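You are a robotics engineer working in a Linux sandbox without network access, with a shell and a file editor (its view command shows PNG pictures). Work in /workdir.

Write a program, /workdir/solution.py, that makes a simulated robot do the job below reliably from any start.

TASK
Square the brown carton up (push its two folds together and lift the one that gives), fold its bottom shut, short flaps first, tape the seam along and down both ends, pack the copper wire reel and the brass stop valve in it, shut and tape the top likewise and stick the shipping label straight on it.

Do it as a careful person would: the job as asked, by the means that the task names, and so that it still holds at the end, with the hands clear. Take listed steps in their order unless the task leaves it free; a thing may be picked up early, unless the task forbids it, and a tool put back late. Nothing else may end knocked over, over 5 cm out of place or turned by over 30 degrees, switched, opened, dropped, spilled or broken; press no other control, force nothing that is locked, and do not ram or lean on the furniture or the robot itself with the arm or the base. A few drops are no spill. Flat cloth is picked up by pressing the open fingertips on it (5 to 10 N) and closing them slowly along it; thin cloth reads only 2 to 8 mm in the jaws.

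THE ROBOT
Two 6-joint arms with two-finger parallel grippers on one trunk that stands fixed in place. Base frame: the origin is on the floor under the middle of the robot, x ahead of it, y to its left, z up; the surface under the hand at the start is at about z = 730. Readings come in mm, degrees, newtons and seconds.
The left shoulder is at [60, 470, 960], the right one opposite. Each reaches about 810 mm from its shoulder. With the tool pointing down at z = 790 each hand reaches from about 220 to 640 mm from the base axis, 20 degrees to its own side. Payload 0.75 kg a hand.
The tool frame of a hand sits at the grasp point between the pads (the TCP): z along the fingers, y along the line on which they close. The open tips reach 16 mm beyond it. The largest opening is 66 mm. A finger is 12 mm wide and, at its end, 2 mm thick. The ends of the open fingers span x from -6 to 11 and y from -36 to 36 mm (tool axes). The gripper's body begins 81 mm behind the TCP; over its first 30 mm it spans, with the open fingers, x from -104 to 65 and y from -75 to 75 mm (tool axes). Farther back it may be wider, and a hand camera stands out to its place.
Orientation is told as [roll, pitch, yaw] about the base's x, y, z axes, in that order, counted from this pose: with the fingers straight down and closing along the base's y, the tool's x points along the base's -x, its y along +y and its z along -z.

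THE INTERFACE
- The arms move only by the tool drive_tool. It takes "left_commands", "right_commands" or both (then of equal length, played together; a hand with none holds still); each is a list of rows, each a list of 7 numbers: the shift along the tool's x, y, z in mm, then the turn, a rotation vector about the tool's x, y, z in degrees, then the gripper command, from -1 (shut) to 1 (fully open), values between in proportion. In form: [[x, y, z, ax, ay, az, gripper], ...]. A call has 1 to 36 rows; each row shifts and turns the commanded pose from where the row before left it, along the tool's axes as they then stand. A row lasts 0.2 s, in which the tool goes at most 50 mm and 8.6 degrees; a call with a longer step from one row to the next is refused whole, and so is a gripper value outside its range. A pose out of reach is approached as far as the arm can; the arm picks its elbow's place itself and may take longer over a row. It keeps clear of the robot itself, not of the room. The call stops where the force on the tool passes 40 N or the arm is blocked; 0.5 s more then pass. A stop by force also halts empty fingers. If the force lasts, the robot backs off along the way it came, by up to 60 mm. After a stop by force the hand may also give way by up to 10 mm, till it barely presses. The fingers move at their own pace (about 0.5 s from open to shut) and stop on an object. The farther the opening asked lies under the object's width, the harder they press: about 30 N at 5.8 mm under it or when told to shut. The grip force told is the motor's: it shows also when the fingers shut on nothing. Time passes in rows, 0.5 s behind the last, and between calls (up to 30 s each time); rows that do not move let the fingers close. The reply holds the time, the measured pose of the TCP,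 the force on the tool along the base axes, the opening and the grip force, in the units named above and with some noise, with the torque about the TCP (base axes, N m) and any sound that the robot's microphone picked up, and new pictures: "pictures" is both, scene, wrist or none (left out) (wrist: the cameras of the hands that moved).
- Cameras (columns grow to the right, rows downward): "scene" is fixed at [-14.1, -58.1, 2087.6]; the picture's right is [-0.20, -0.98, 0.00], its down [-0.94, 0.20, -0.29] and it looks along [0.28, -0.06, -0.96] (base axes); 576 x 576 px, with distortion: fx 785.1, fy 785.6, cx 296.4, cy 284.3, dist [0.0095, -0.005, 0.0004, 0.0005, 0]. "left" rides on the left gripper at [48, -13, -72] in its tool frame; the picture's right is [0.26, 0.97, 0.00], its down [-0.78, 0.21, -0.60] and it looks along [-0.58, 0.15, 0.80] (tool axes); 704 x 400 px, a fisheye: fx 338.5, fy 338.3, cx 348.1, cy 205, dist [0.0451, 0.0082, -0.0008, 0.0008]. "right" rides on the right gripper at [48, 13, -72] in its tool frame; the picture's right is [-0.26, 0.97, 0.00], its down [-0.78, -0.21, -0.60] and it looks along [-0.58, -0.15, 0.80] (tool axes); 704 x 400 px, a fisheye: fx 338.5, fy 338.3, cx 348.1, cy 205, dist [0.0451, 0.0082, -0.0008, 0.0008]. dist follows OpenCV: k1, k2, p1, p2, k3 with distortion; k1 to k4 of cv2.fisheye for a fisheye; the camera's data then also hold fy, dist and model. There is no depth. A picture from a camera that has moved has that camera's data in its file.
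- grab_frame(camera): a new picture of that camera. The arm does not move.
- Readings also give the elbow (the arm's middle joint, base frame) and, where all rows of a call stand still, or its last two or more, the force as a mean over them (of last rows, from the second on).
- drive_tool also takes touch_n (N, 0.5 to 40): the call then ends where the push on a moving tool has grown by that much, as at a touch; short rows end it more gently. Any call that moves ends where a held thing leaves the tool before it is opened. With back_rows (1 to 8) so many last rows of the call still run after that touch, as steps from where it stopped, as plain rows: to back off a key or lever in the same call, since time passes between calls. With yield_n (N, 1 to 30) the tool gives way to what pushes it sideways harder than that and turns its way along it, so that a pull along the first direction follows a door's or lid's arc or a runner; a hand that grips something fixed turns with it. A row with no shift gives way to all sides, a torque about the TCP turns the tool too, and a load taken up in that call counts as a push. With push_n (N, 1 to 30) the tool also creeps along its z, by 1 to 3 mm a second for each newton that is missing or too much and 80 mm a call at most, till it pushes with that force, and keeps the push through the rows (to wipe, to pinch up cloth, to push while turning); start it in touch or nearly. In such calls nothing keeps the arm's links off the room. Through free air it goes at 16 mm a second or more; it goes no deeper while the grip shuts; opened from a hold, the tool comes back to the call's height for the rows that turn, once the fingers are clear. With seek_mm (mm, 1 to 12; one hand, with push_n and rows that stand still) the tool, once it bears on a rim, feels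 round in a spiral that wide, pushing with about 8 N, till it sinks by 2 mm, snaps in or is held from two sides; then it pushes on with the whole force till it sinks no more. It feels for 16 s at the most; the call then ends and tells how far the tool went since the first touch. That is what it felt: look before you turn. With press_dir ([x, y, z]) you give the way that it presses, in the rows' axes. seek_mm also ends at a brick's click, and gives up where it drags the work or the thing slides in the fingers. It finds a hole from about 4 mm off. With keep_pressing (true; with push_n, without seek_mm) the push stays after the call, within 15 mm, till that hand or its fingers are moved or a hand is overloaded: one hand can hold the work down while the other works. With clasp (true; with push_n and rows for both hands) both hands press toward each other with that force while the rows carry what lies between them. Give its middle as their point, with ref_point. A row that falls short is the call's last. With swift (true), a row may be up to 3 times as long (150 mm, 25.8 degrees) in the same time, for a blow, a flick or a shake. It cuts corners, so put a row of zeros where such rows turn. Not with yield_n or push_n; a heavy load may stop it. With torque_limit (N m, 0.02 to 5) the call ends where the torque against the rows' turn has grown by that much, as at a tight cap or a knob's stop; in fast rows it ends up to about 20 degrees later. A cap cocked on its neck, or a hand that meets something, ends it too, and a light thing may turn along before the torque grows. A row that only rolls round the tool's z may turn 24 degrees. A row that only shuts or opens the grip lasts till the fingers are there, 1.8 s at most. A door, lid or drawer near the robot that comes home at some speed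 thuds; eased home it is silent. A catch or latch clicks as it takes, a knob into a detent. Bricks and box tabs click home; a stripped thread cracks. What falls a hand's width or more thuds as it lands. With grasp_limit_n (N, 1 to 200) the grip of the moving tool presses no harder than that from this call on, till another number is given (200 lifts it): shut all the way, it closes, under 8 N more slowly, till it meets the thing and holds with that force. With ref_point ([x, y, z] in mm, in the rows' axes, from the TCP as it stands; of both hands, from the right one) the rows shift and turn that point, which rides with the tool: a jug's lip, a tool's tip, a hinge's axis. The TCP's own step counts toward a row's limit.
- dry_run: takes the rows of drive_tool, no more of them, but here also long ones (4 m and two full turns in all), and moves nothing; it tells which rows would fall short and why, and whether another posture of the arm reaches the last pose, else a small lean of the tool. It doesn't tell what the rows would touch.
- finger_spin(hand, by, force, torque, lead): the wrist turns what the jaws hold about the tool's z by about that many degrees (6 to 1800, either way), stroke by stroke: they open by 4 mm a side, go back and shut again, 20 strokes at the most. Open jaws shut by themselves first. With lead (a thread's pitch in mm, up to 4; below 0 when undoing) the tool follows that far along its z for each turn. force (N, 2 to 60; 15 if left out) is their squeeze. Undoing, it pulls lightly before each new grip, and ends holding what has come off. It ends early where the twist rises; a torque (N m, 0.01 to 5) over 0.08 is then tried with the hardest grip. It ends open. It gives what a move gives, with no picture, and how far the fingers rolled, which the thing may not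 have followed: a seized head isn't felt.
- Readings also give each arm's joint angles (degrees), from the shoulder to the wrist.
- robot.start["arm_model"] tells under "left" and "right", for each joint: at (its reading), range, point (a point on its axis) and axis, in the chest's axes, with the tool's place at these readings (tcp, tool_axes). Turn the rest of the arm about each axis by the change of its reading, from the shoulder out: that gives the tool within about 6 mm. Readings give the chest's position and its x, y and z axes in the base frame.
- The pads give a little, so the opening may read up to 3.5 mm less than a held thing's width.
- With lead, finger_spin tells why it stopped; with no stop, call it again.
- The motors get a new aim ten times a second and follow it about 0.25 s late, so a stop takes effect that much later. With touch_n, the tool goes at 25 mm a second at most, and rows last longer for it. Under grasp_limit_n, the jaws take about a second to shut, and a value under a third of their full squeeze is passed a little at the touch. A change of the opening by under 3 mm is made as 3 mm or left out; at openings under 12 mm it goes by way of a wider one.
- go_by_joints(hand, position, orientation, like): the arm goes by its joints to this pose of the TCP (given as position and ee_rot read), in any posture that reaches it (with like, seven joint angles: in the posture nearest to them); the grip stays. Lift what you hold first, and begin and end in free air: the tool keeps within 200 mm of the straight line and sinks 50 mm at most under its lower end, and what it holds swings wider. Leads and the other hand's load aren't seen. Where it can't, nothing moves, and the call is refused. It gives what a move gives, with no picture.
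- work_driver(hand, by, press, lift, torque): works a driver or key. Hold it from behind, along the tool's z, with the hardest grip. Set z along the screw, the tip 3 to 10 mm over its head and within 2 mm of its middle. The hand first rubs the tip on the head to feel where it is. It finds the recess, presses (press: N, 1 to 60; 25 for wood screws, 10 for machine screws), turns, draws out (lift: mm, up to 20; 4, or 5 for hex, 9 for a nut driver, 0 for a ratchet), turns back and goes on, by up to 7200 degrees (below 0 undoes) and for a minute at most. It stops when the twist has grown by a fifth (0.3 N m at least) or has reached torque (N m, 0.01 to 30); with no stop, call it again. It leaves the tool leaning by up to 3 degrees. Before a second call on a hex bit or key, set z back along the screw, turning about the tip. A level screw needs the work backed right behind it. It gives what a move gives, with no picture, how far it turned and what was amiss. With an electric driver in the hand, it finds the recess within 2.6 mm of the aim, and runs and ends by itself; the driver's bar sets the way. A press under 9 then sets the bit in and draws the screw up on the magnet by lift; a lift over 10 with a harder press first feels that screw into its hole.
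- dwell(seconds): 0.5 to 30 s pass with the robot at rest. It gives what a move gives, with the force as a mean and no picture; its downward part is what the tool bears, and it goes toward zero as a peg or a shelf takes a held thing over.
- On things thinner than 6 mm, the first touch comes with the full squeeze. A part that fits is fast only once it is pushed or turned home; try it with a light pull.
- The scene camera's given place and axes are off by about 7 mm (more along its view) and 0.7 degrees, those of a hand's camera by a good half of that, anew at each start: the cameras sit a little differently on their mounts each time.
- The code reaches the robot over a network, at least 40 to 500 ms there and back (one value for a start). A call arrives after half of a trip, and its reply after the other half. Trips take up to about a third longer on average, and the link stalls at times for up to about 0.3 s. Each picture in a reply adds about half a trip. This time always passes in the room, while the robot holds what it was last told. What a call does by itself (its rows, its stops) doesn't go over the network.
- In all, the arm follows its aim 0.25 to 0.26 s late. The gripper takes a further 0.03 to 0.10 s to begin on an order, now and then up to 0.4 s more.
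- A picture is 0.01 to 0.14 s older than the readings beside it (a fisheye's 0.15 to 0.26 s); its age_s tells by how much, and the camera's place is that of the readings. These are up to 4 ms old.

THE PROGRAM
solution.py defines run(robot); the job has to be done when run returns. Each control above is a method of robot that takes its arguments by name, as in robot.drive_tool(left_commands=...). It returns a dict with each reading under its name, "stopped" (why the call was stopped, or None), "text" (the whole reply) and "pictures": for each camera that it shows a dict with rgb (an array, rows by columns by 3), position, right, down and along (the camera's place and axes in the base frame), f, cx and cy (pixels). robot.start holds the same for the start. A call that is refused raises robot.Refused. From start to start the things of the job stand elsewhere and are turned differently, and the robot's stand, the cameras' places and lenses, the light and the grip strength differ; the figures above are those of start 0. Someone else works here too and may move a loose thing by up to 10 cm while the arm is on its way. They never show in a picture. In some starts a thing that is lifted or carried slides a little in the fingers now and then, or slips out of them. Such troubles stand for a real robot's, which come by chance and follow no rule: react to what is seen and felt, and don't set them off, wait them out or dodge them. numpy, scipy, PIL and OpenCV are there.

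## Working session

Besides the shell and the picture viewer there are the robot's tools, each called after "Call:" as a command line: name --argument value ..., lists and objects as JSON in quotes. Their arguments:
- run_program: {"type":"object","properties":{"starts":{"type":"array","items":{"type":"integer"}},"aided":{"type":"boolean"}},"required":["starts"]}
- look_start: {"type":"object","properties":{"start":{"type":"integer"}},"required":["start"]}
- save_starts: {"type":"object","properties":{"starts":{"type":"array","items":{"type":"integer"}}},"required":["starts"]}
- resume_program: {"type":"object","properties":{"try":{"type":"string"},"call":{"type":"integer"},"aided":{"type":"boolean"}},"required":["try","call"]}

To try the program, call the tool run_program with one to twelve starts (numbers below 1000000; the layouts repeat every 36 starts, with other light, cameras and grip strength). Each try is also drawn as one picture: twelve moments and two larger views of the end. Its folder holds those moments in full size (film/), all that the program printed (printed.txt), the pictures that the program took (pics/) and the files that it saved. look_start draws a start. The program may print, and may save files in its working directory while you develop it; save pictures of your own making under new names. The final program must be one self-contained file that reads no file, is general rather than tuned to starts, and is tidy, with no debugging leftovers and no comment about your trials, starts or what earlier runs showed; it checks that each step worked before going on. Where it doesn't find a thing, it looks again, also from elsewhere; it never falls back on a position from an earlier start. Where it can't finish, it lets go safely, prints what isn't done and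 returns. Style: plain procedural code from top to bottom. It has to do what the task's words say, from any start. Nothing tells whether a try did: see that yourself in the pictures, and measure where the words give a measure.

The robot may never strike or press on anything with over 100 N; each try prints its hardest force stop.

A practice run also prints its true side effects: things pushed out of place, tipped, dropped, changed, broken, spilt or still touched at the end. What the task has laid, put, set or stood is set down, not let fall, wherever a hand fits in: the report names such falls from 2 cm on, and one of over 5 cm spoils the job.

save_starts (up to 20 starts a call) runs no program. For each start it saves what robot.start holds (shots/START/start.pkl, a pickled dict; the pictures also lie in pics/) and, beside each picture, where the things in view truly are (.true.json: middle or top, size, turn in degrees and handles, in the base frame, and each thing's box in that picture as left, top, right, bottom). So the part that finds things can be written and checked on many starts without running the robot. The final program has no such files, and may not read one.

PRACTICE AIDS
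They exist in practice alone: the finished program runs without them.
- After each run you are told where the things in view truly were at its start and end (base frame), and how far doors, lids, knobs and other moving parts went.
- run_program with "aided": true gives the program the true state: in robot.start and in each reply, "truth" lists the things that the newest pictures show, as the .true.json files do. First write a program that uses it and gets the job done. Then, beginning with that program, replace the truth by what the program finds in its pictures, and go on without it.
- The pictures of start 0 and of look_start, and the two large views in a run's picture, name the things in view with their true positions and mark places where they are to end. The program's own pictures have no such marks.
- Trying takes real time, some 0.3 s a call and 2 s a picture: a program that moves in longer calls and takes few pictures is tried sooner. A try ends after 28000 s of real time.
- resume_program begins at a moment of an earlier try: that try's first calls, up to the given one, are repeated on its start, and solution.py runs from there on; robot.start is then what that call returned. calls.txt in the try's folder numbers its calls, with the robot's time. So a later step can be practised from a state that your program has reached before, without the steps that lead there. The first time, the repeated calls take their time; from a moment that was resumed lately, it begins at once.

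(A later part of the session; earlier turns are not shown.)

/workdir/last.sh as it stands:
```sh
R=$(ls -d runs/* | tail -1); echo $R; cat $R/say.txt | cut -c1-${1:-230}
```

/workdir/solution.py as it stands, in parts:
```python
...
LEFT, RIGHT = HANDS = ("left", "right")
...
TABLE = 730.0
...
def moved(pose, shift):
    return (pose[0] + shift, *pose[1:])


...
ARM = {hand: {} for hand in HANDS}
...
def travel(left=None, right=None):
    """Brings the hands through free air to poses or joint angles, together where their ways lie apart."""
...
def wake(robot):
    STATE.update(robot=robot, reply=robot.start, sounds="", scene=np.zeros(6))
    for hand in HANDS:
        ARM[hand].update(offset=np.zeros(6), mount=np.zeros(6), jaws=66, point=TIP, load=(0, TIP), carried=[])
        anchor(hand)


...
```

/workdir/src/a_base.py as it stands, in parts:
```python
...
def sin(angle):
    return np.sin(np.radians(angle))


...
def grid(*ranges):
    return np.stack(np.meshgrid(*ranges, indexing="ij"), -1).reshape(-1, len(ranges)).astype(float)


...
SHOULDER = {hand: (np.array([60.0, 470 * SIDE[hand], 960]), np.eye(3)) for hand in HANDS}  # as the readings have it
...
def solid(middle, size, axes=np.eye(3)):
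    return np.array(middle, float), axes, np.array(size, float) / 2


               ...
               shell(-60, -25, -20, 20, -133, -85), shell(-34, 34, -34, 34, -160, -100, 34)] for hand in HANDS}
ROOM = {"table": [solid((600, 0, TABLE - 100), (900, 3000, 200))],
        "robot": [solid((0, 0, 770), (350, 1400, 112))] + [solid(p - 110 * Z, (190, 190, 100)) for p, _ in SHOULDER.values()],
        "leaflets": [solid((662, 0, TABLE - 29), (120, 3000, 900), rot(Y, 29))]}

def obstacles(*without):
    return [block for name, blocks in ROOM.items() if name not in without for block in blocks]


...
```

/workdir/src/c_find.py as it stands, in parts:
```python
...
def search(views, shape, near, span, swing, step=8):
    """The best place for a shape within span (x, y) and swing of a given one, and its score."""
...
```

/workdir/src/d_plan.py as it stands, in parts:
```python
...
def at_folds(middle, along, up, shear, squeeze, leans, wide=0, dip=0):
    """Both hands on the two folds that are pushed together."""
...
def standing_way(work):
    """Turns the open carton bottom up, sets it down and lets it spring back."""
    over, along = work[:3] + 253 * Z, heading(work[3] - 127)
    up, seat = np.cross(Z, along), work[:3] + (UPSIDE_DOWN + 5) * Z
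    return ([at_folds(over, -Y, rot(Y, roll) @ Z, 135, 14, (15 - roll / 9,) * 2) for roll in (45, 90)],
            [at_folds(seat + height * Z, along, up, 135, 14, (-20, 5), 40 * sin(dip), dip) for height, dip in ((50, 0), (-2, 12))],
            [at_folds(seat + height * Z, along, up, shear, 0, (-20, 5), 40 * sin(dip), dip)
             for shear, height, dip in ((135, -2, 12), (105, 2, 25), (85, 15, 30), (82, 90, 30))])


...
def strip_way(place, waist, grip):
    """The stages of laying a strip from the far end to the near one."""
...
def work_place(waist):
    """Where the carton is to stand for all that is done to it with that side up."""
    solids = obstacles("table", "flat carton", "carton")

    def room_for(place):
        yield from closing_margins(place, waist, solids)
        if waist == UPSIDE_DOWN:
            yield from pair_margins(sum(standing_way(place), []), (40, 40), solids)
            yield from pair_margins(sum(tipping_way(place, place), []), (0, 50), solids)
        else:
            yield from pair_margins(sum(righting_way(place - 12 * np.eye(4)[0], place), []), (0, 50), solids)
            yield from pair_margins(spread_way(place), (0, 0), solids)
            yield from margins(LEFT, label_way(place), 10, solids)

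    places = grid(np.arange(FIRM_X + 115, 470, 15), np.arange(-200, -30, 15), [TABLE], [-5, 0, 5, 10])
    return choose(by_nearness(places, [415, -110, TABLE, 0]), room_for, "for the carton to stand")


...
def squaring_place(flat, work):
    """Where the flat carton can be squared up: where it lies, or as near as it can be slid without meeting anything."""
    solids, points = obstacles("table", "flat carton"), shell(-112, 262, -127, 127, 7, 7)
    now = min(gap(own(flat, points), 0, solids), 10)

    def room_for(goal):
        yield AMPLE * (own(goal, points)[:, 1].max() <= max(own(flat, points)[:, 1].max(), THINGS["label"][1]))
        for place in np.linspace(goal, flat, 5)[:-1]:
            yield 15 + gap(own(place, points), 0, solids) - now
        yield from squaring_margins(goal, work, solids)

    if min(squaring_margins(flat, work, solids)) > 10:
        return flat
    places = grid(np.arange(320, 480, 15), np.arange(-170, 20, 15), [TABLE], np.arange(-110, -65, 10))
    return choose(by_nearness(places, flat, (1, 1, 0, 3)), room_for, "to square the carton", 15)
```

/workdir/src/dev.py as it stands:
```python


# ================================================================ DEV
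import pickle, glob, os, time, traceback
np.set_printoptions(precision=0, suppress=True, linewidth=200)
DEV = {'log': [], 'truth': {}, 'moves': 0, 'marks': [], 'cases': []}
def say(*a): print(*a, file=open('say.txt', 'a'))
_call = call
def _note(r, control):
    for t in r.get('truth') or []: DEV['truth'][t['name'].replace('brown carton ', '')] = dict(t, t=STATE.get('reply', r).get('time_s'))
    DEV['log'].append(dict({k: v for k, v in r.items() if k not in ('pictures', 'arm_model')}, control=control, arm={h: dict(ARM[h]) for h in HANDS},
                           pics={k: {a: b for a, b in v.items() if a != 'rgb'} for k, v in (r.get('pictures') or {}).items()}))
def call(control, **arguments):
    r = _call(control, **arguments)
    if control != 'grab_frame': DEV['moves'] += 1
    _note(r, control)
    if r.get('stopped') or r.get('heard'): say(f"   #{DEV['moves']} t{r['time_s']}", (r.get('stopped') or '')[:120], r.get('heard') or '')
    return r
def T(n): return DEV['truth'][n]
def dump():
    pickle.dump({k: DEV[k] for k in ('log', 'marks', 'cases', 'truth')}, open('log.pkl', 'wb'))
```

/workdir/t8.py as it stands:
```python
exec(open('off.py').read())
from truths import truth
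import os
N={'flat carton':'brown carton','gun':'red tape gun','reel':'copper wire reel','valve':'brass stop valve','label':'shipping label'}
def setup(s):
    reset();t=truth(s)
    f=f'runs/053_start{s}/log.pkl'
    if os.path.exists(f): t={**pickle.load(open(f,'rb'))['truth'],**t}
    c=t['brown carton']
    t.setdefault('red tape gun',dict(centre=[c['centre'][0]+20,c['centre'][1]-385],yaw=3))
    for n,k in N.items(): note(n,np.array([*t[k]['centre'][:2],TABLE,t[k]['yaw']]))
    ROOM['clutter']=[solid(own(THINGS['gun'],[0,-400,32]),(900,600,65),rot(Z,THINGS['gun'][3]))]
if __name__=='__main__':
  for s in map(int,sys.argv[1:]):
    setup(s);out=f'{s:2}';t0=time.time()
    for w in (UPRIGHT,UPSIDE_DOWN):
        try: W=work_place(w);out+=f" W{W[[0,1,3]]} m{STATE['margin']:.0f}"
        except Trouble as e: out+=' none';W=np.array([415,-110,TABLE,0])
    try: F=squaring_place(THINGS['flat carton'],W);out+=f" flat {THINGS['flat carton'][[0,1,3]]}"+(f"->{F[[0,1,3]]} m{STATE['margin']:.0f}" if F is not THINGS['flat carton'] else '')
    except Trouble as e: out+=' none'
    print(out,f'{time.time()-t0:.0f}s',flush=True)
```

```bash
cd /workdir; export OMP_NUM_THREADS=1 OPENBLAS_NUM_THREADS=1; for a in "23 400 -200 10" "23 400 -150 0" "21 400 -200 10" "21 415 -170 0" "16 400 -185 5" "12 400 -80 -5"; do echo "== $a"; python3 t9.py $a | awk '{if ($3=="reach") {r=$4;s=$6;g=$8} else {r=$3;s=$5;g=$7}; if (r<22||s<22||g<22) print}' | grep -v "^gun"; done
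```

```text
== 23 400 -200 10
hold      l reach 5 slack 40 gap 36 robot @10
hold      l reach 16 slack 17 gap 31 robot @10 [  48.   33.   39.   32.   16. -111.] [ 64.  66.  87.  98.  28. -38.]
strip     r reach 64 slack 40 gap -11 robot @21
stand     l reach 43 slack 33 gap 2 label @3
right     l reach 111 slack 60 gap 12 reel @15
right     r reach 174 slack 59 gap 15 gun @16
spread    l reach -20 slack -1
label     l reach -92 slack -1
== 23 400 -150 0
strip     r reach 92 slack 53 gap -19 robot @21
stand     l reach 16 slack 19 gap -2 label @3 [ 33.  38.  40.  60.  57. -77.] [ 42.  65.  86. 114.  74.   4.]
right     l reach 111 slack 60 gap 7 reel @13
spread    l reach 8 slack 60 gap 42 robot @0
label     l reach -3 slack -1
== 21 400 -200 10
hold      l reach 5 slack 40 gap 36 robot @10
hold      l reach 16 slack 17 gap 31 robot @10 [  48.   33.   39.   32.   16. -111.] [ 64.  66.  87.  98.  28. -38.]
strip     r reach 64 slack 40 gap -11 robot @21
stand     l reach 43 slack 33 gap 6 label @3
right     l reach 111 slack 60 gap 4 valve @13
spread    l reach -20 slack -1
label     l reach -92 slack -1
== 21 415 -170 0
hold      l reach 4 slack 25 gap 33 robot @10 [ 40.  33.  27.  44.  32. -92.] [ 59.  64.  80.  72.  48. -53.]
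hold      l reach 9 slack 4 gap 29 robot @10 [  40.   38.   33.   56.   29. -108.] [ 59.  69.  83.  88.  44. -68.]
strip     r reach 82 slack 49 gap -28 robot @21
stand     l reach -7 slack -1
right     l reach 86 slack 60 gap 13 label @13
spread    l reach -16 slack -1
label     l reach -26 slack -1
== 16 400 -185 5
hold      l reach 13 slack 43 gap 37 robot @10
hold      l reach 18 slack 20 gap 32 robot @10 [  45.   34.   41.   47.   21. -111.] [ 62.  65.  86.  94.  35. -56.]
strip     r reach 80 slack 34 gap -27 robot @21
stand     l reach 25 slack 21 gap 16 label @3 [ 37.  42.  46.  60.  53. -73.] [ 45.  65.  78. 114.  65.   6.]
right     l reach 106 slack 60 gap 13 valve @13
spread    l reach -13 slack -1
label     l reach -56 slack -1
== 12 400 -80 -5
short01   r reach 19 slack 60 gap 47 robot @9
strip     r reach 94 slack 30 gap 6 robot @21
tip       r reach 262 slack 60 gap 18 gun @2
label     l reach 83 slack 60 gap 11 robot @8
```

```bash
cd /workdir; export OMP_NUM_THREADS=1 OPENBLAS_NUM_THREADS=1; cat > x1.py <<'E'
def run(robot):
    _note(robot.start,'start'); wake(robot)
    pl=np.array([430,-100,TABLE,0.]); pose=strip_way(pl,UPRIGHT,GUN_GRIP)[3][-1]
    travel(left=[-10,0,90,0,80,0]); travel(right=moved(pose,120*Z)[:2])
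    shown=0
    for yaw in (-5,0,5,10):
      for x in (400,420,440):
        out=''
        for y in (-80,-100,-120,-140,-160,-180):
            p,R=strip_way(np.array([x,y,TABLE,yaw]),UPRIGHT,GUN_GRIP)[3][-1][:2]; c,A=ARM[RIGHT]['command']
            row=[*(A.T@(p-c)),*Rotation.from_matrix(A.T@R).as_rotvec(degrees=True),0]
            t=robot.dry_run(right_commands=[[float(v) for v in row]])['text']
            if shown<1 or (shown<3 and 'short' in t and y==-180): say(t[:300]); shown+=1
            m=__import__('re').search(r'(\d+) mm',t)
            out+=f" {y}:{'body' if 'body' in t or 'robot' in t else 'ok'}{m.group(1) if m else ''}"
        say(yaw,x,out)
E
cat > mk2.sh <<'E'
cat src/[a-z]_*.py src/dev.py "$@" > solution.py
E
chmod +x mk2.sh; ./mk2.sh x1.py
```

```text
(no output)
```

Call:
run_program --starts '[1]' --aided true

```text
start 1: the program ran to its end; ended at 19 s after 76 calls; force stops 0; side effects: none; picture: runs/054_start1/film.png
truly, at the start (base frame, mm): brown carton middle [470.0, 20.0, 732.0], turned -90.0 degrees; copper wire reel middle [317.0, 237.0, 749.0], turned 128.0 degrees; brown carton inside top [425.0, 20.0, 808.0], turned -90.0 degrees; brass stop valve middle [433.0, 316.0, 750.0], turned -51.0 degrees; shipping label middle [565.0, 255.0, 805.0], turned -90.0 degrees; brown carton front bottom flap middle [381.0, 20.0, 732.0], turned to 0.0 degrees (shut 90.0, open 0.0); brown carton left bottom flap middle [385.0, 55.0, 738.0], turned to 0.0 degrees (shut 90.0, open 0.0); brown carton back bottom flap middle [381.0, -130.0, 741.0], turned to 0.0 degrees (shut 90.0, open 0.0); brown carton left wall middle [470.0, 55.0, 738.0], turned to 2.0 degrees (shut 90.0, open 0.0); brown carton back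 wall middle [470.0, -130.0, 741.0], turned to 178.0 degrees (shut 90.0, open 0.0); terminal block middle [407.0, 433.0, 748.0], turned -90.0 degrees; terminal cover middle [531.0, 436.0, 751.0], turned -90.0 degrees; brown carton left top flap middle [555.0, 55.0, 738.0], turned to 0.0 degrees (shut 90.0, open 0.0); brown carton front top flap middle [559.0, 20.0, 732.0], turned to 0.0 degrees (shut 90.0, open 0.0); shaft cap middle [469.0, 475.0, 746.0], turned -90.0 degrees; label feeder middle [591.0, 255.0, 767.0], turned -90.0 degrees
truly, at the end (base frame, mm): brown carton middle [470.0, 20.0, 732.0], turned -90.0 degrees; copper wire reel middle [317.0, 237.0, 749.0], turned 128.0 degrees; brown carton inside top [425.0, 20.0, 808.0], turned -90.0 degrees; brass stop valve middle [433.0, 316.0, 750.0], turned -51.0 degrees; shipping label middle [565.0, 255.0, 805.0], turned -90.0 degrees; thumb nut middle [469.0, 530.0, 747.0], turned 90.0 degrees; thumb nut middle [407.0, 530.0, 747.0], turned 90.0 degrees; ball bearing middle [469.0, 585.0, 745.0], turned -90.0 degrees; shaft cap middle [469.0, 475.0, 746.0], turned -90.0 degrees; ball bearing middle [407.0, 585.0, 745.0], turned -90.0 degrees; thumb nut middle [531.0, 530.0, 747.0], turned 90.0 degrees; shaft sleeve middle [531.0, 585.0, 745.0], turned -90.0 degrees; motor parts board middle [500.0, 502.0, 735.0], turned -90.0 degrees; terminal block middle [407.0, 433.0, 748.0], turned -90.0 degrees; terminal cover middle [531.0, 436.0, 751.0], turned -90.0 degrees; capacitor middle [593.0, 475.0, 766.0], turned -90.0 degrees
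truly, parts that move: brown carton front bottom flap turns from 90 (shut) to 0 (open) degrees: 0 at the start, 0 to 0 on the way, 0 at the end; brown carton left bottom flap turns from 90 (shut) to 0 (open) degrees: 0 at the start, 0 to 0 on the way, 0 at the end; brown carton back bottom flap turns from 90 (shut) to 0 (open) degrees: 0 at the start, 0 to 0 on the way, 0 at the end; brown carton left wall turns from 90 (shut) to 0 (open) degrees: 2 at the start, 2 to 2 on the way, 2 at the end; brown carton back wall turns from 90 (shut) to 0 (open) degrees: 178 at the start, 178 to 178 on the way, 178 at the end; brown carton left top flap turns from 90 (shut) to 0 (open) degrees: 0 at the start, 0 to 0 on the way, 0 at the end; brown carton front top flap turns from 90 (shut) to 0 (open) degrees: 0 at the start, 0 to 0 on the way, 0 at the end
```

```bash
cd /workdir; ./last.sh 320
```

```text
bash: ./last.sh: Permission denied
```

```bash
cd /workdir; chmod +x last.sh; ./last.sh 320
```

```text
runs/054_start1
every row is in reach
-5 400  -80:ok -100:ok -120:ok -140:ok -160:ok -180:ok
-5 420  -80:ok -100:ok -120:ok -140:ok -160:ok -180:ok
-5 440  -80:ok -100:ok -120:ok -140:ok -160:ok -180:ok
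right hand would fall short: row 1 (row 1: the arm would meet the robot's body; short by 5.0 mm and 0.0 degrees; no clear posture reaches the last pose from here; it does with the tool turned by [-12.0, 0.0, 9.0] degrees about the base axes)
0 400  -80:ok -100:ok -120:ok -140:ok -160:ok -180:body0
0 420  -80:ok -100:ok -120:ok -140:ok -160:ok -180:ok
0 440  -80:ok -100:ok -120:ok -140:ok -160:ok -180:ok
right hand would fall short: row 1 (row 1: the arm would meet the robot's body; short by 5.0 mm and 0.0 degrees; no clear posture reaches the last pose from here; it does with the tool turned by [-12.0, -1.0, 9.0] degrees about the base axes)
5 400  -80:ok -100:ok -120:ok -140:ok -160:ok -180:body0
5 420  -80:ok -100:ok -120:ok -140:ok -160:ok -180:ok
5 440  -80:ok -100:ok -120:ok -140:ok -160:ok -180:ok
10 400  -80:ok -100:ok -120:ok -140:ok -160:ok -180:ok
10 420  -80:ok -100:ok -120:ok -140:ok -160:ok -180:body0
10 440  -80:ok -100:ok -120:ok -140:ok -160:ok -180:ok
```

```bash
cd /workdir; export OMP_NUM_THREADS=1 OPENBLAS_NUM_THREADS=1; python3 - <<'E'
p='src/a_base.py';s=open(p).read()
s=s.replace('''ROOM = {"table": [solid((600, 0, TABLE - 100), (900, 3000, 200))],
        "robot": [solid((0, 0, 770), (350, 1400, 112))] + [solid(p - 110 * Z, (190, 190, 100)) for p, _ in SHOULDER.values()],
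''','''ROOM = {"table": [solid((600, 0, TABLE - 100), (900, 3000, 200))], "beam": [solid((0, 0, 770), (350, 1400, 112))],
        "arm bases": [solid(p - 110 * Z, (110, 110, 100)) for p, _ in SHOULDER.values()],
''')
open(p,'w').write(s)
p='src/d_plan.py';s=open(p).read()
s=s.replace('''[at_folds(seat + height * Z, along, up, 135, 14, (-20, 5), 40 * sin(dip), dip) for height, dip in ((50, 0), (-2, 12))]''','''[at_folds(seat + height * Z, along, up, 135, squeeze, (-20, 5), 40 * sin(dip), dip)
             for height, squeeze, dip in ((50, 14, 0), (18, 14, 12), (-4, 6, 25))]''')
s=s.replace("((135, -2, 12), (105, 2, 25), (85, 15, 30), (82, 90, 30))","((135, -4, 25), (105, 2, 30), (85, 15, 30), (82, 90, 30))")
s=s.replace('solids = obstacles("table", "flat carton", "carton")','solids = obstacles("table", "beam", "flat carton", "carton")')
s=s.replace("places = grid(np.arange(320, 480, 15), np.arange(-170, 20, 15), [TABLE], np.arange(-110, -65, 10))","places = grid(np.arange(310, 470, 10), np.arange(-220, 30, 10), [TABLE], np.arange(-115, -60, 5))")
open(p,'w').write(s)
E
(python3 t8.py 0 4 6 11 12 14 16 18 21 23 > /tmp/a.txt & python3 t8.py 24 28 29 33 34 35 8 20 > /tmp/b.txt; wait); cat /tmp/a.txt /tmp/b.txt
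```

```text
 0 W[ 400. -125.    0.] m18 W[ 400. -170.   10.] m25 flat [ 443. -163.  -92.]->[ 330. -180.  -80.] m15 22s
 4 W[415. -95.   5.] m19 W[ 400. -155.    5.] m25 flat [ 420. -130.  -90.]->[ 340. -160.  -85.] m13 27s
 6 W[ 400. -110.    0.] m25 W[ 400. -155.    5.] m25 flat [ 420. -130.  -90.]->[ 340. -180.  -90.] m13 20s
11 W[ 400. -110.   -5.] m23 W[ 400. -110.    0.] m25 flat [420. -80. -90.]->[ 370. -130.  -90.] m11 18s
12 W[400. -80.   0.] m25 W[400. -80.  -5.] m18 flat [352. -12. -73.]->[360.  20. -95.] m13 26s
14 W[ 415. -110.   -5.] m20 W[ 400. -110.    0.] m25 flat [420. -80. -90.]->[ 390. -120.  -95.] m13 20s
16 W[400. -95.   5.] m16 W[ 400. -170.    5.] m23 flat [ 456. -146.  -78.]->[ 350. -190. -100.] m12 42s
18 W[ 400. -110.    0.] m25 W[ 400. -110.    0.] m25 flat [ 419.   -86.6 -116.8]->[ 390. -130.  -95.] m13 7s
21 W[400. -65.  -5.] m5 W[ 400. -170.    5.] m20 flat [ 491.  -134.6  -98.6]->[330. -70. -90.] m7 26s
23 W[ 415. -110.   -5.] m7 W[ 400. -185.   10.] m18 flat [ 340. -155.  -75.]->[ 310. -200.  -85.] m3 28s
24 W[ 400. -125.    0.] m12 W[ 400. -170.   10.] m25 flat [ 335. -224.  -94.] 20s
28 W[ 400. -110.   -5.] m25 W[ 400. -110.    0.] m25 flat [ 356.  -21. -110.]->[330. -40. -95.] m15 4s
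29 W[ 400. -125.    0.] m20 W[ 400. -110.    0.] m25 flat [ 374.  -53. -101.]->[ 310. -100.  -90.] m12 26s
33 W[ 400. -110.    0.] m25 W[ 400. -125.    0.] m25 flat [403. -37. -91.]->[330. -20. -80.] m15 11s
34 W[ 415. -125.    0.] m10 W[ 415. -140.    5.] m25 flat [ 393. -162.  -59.]->[ 360. -160.  -95.] m10 46s
35 W[ 400. -110.    0.] m22 W[ 400. -170.   10.] m25 flat [ 350. -131.  -94.]->[ 340. -100.  -95.] m15 15s
 8 W[400. -65.  -5.] m25 W[ 400. -125.    5.] m25 flat [ 493. -123. -104.]->[ 390. -160. -105.] m15 21s
20 W[400. -95.  -5.] m25 W[400. -80.  -5.] m22 flat [367.  21. -93.]->[ 370.    0. -100.] m15 15s
```

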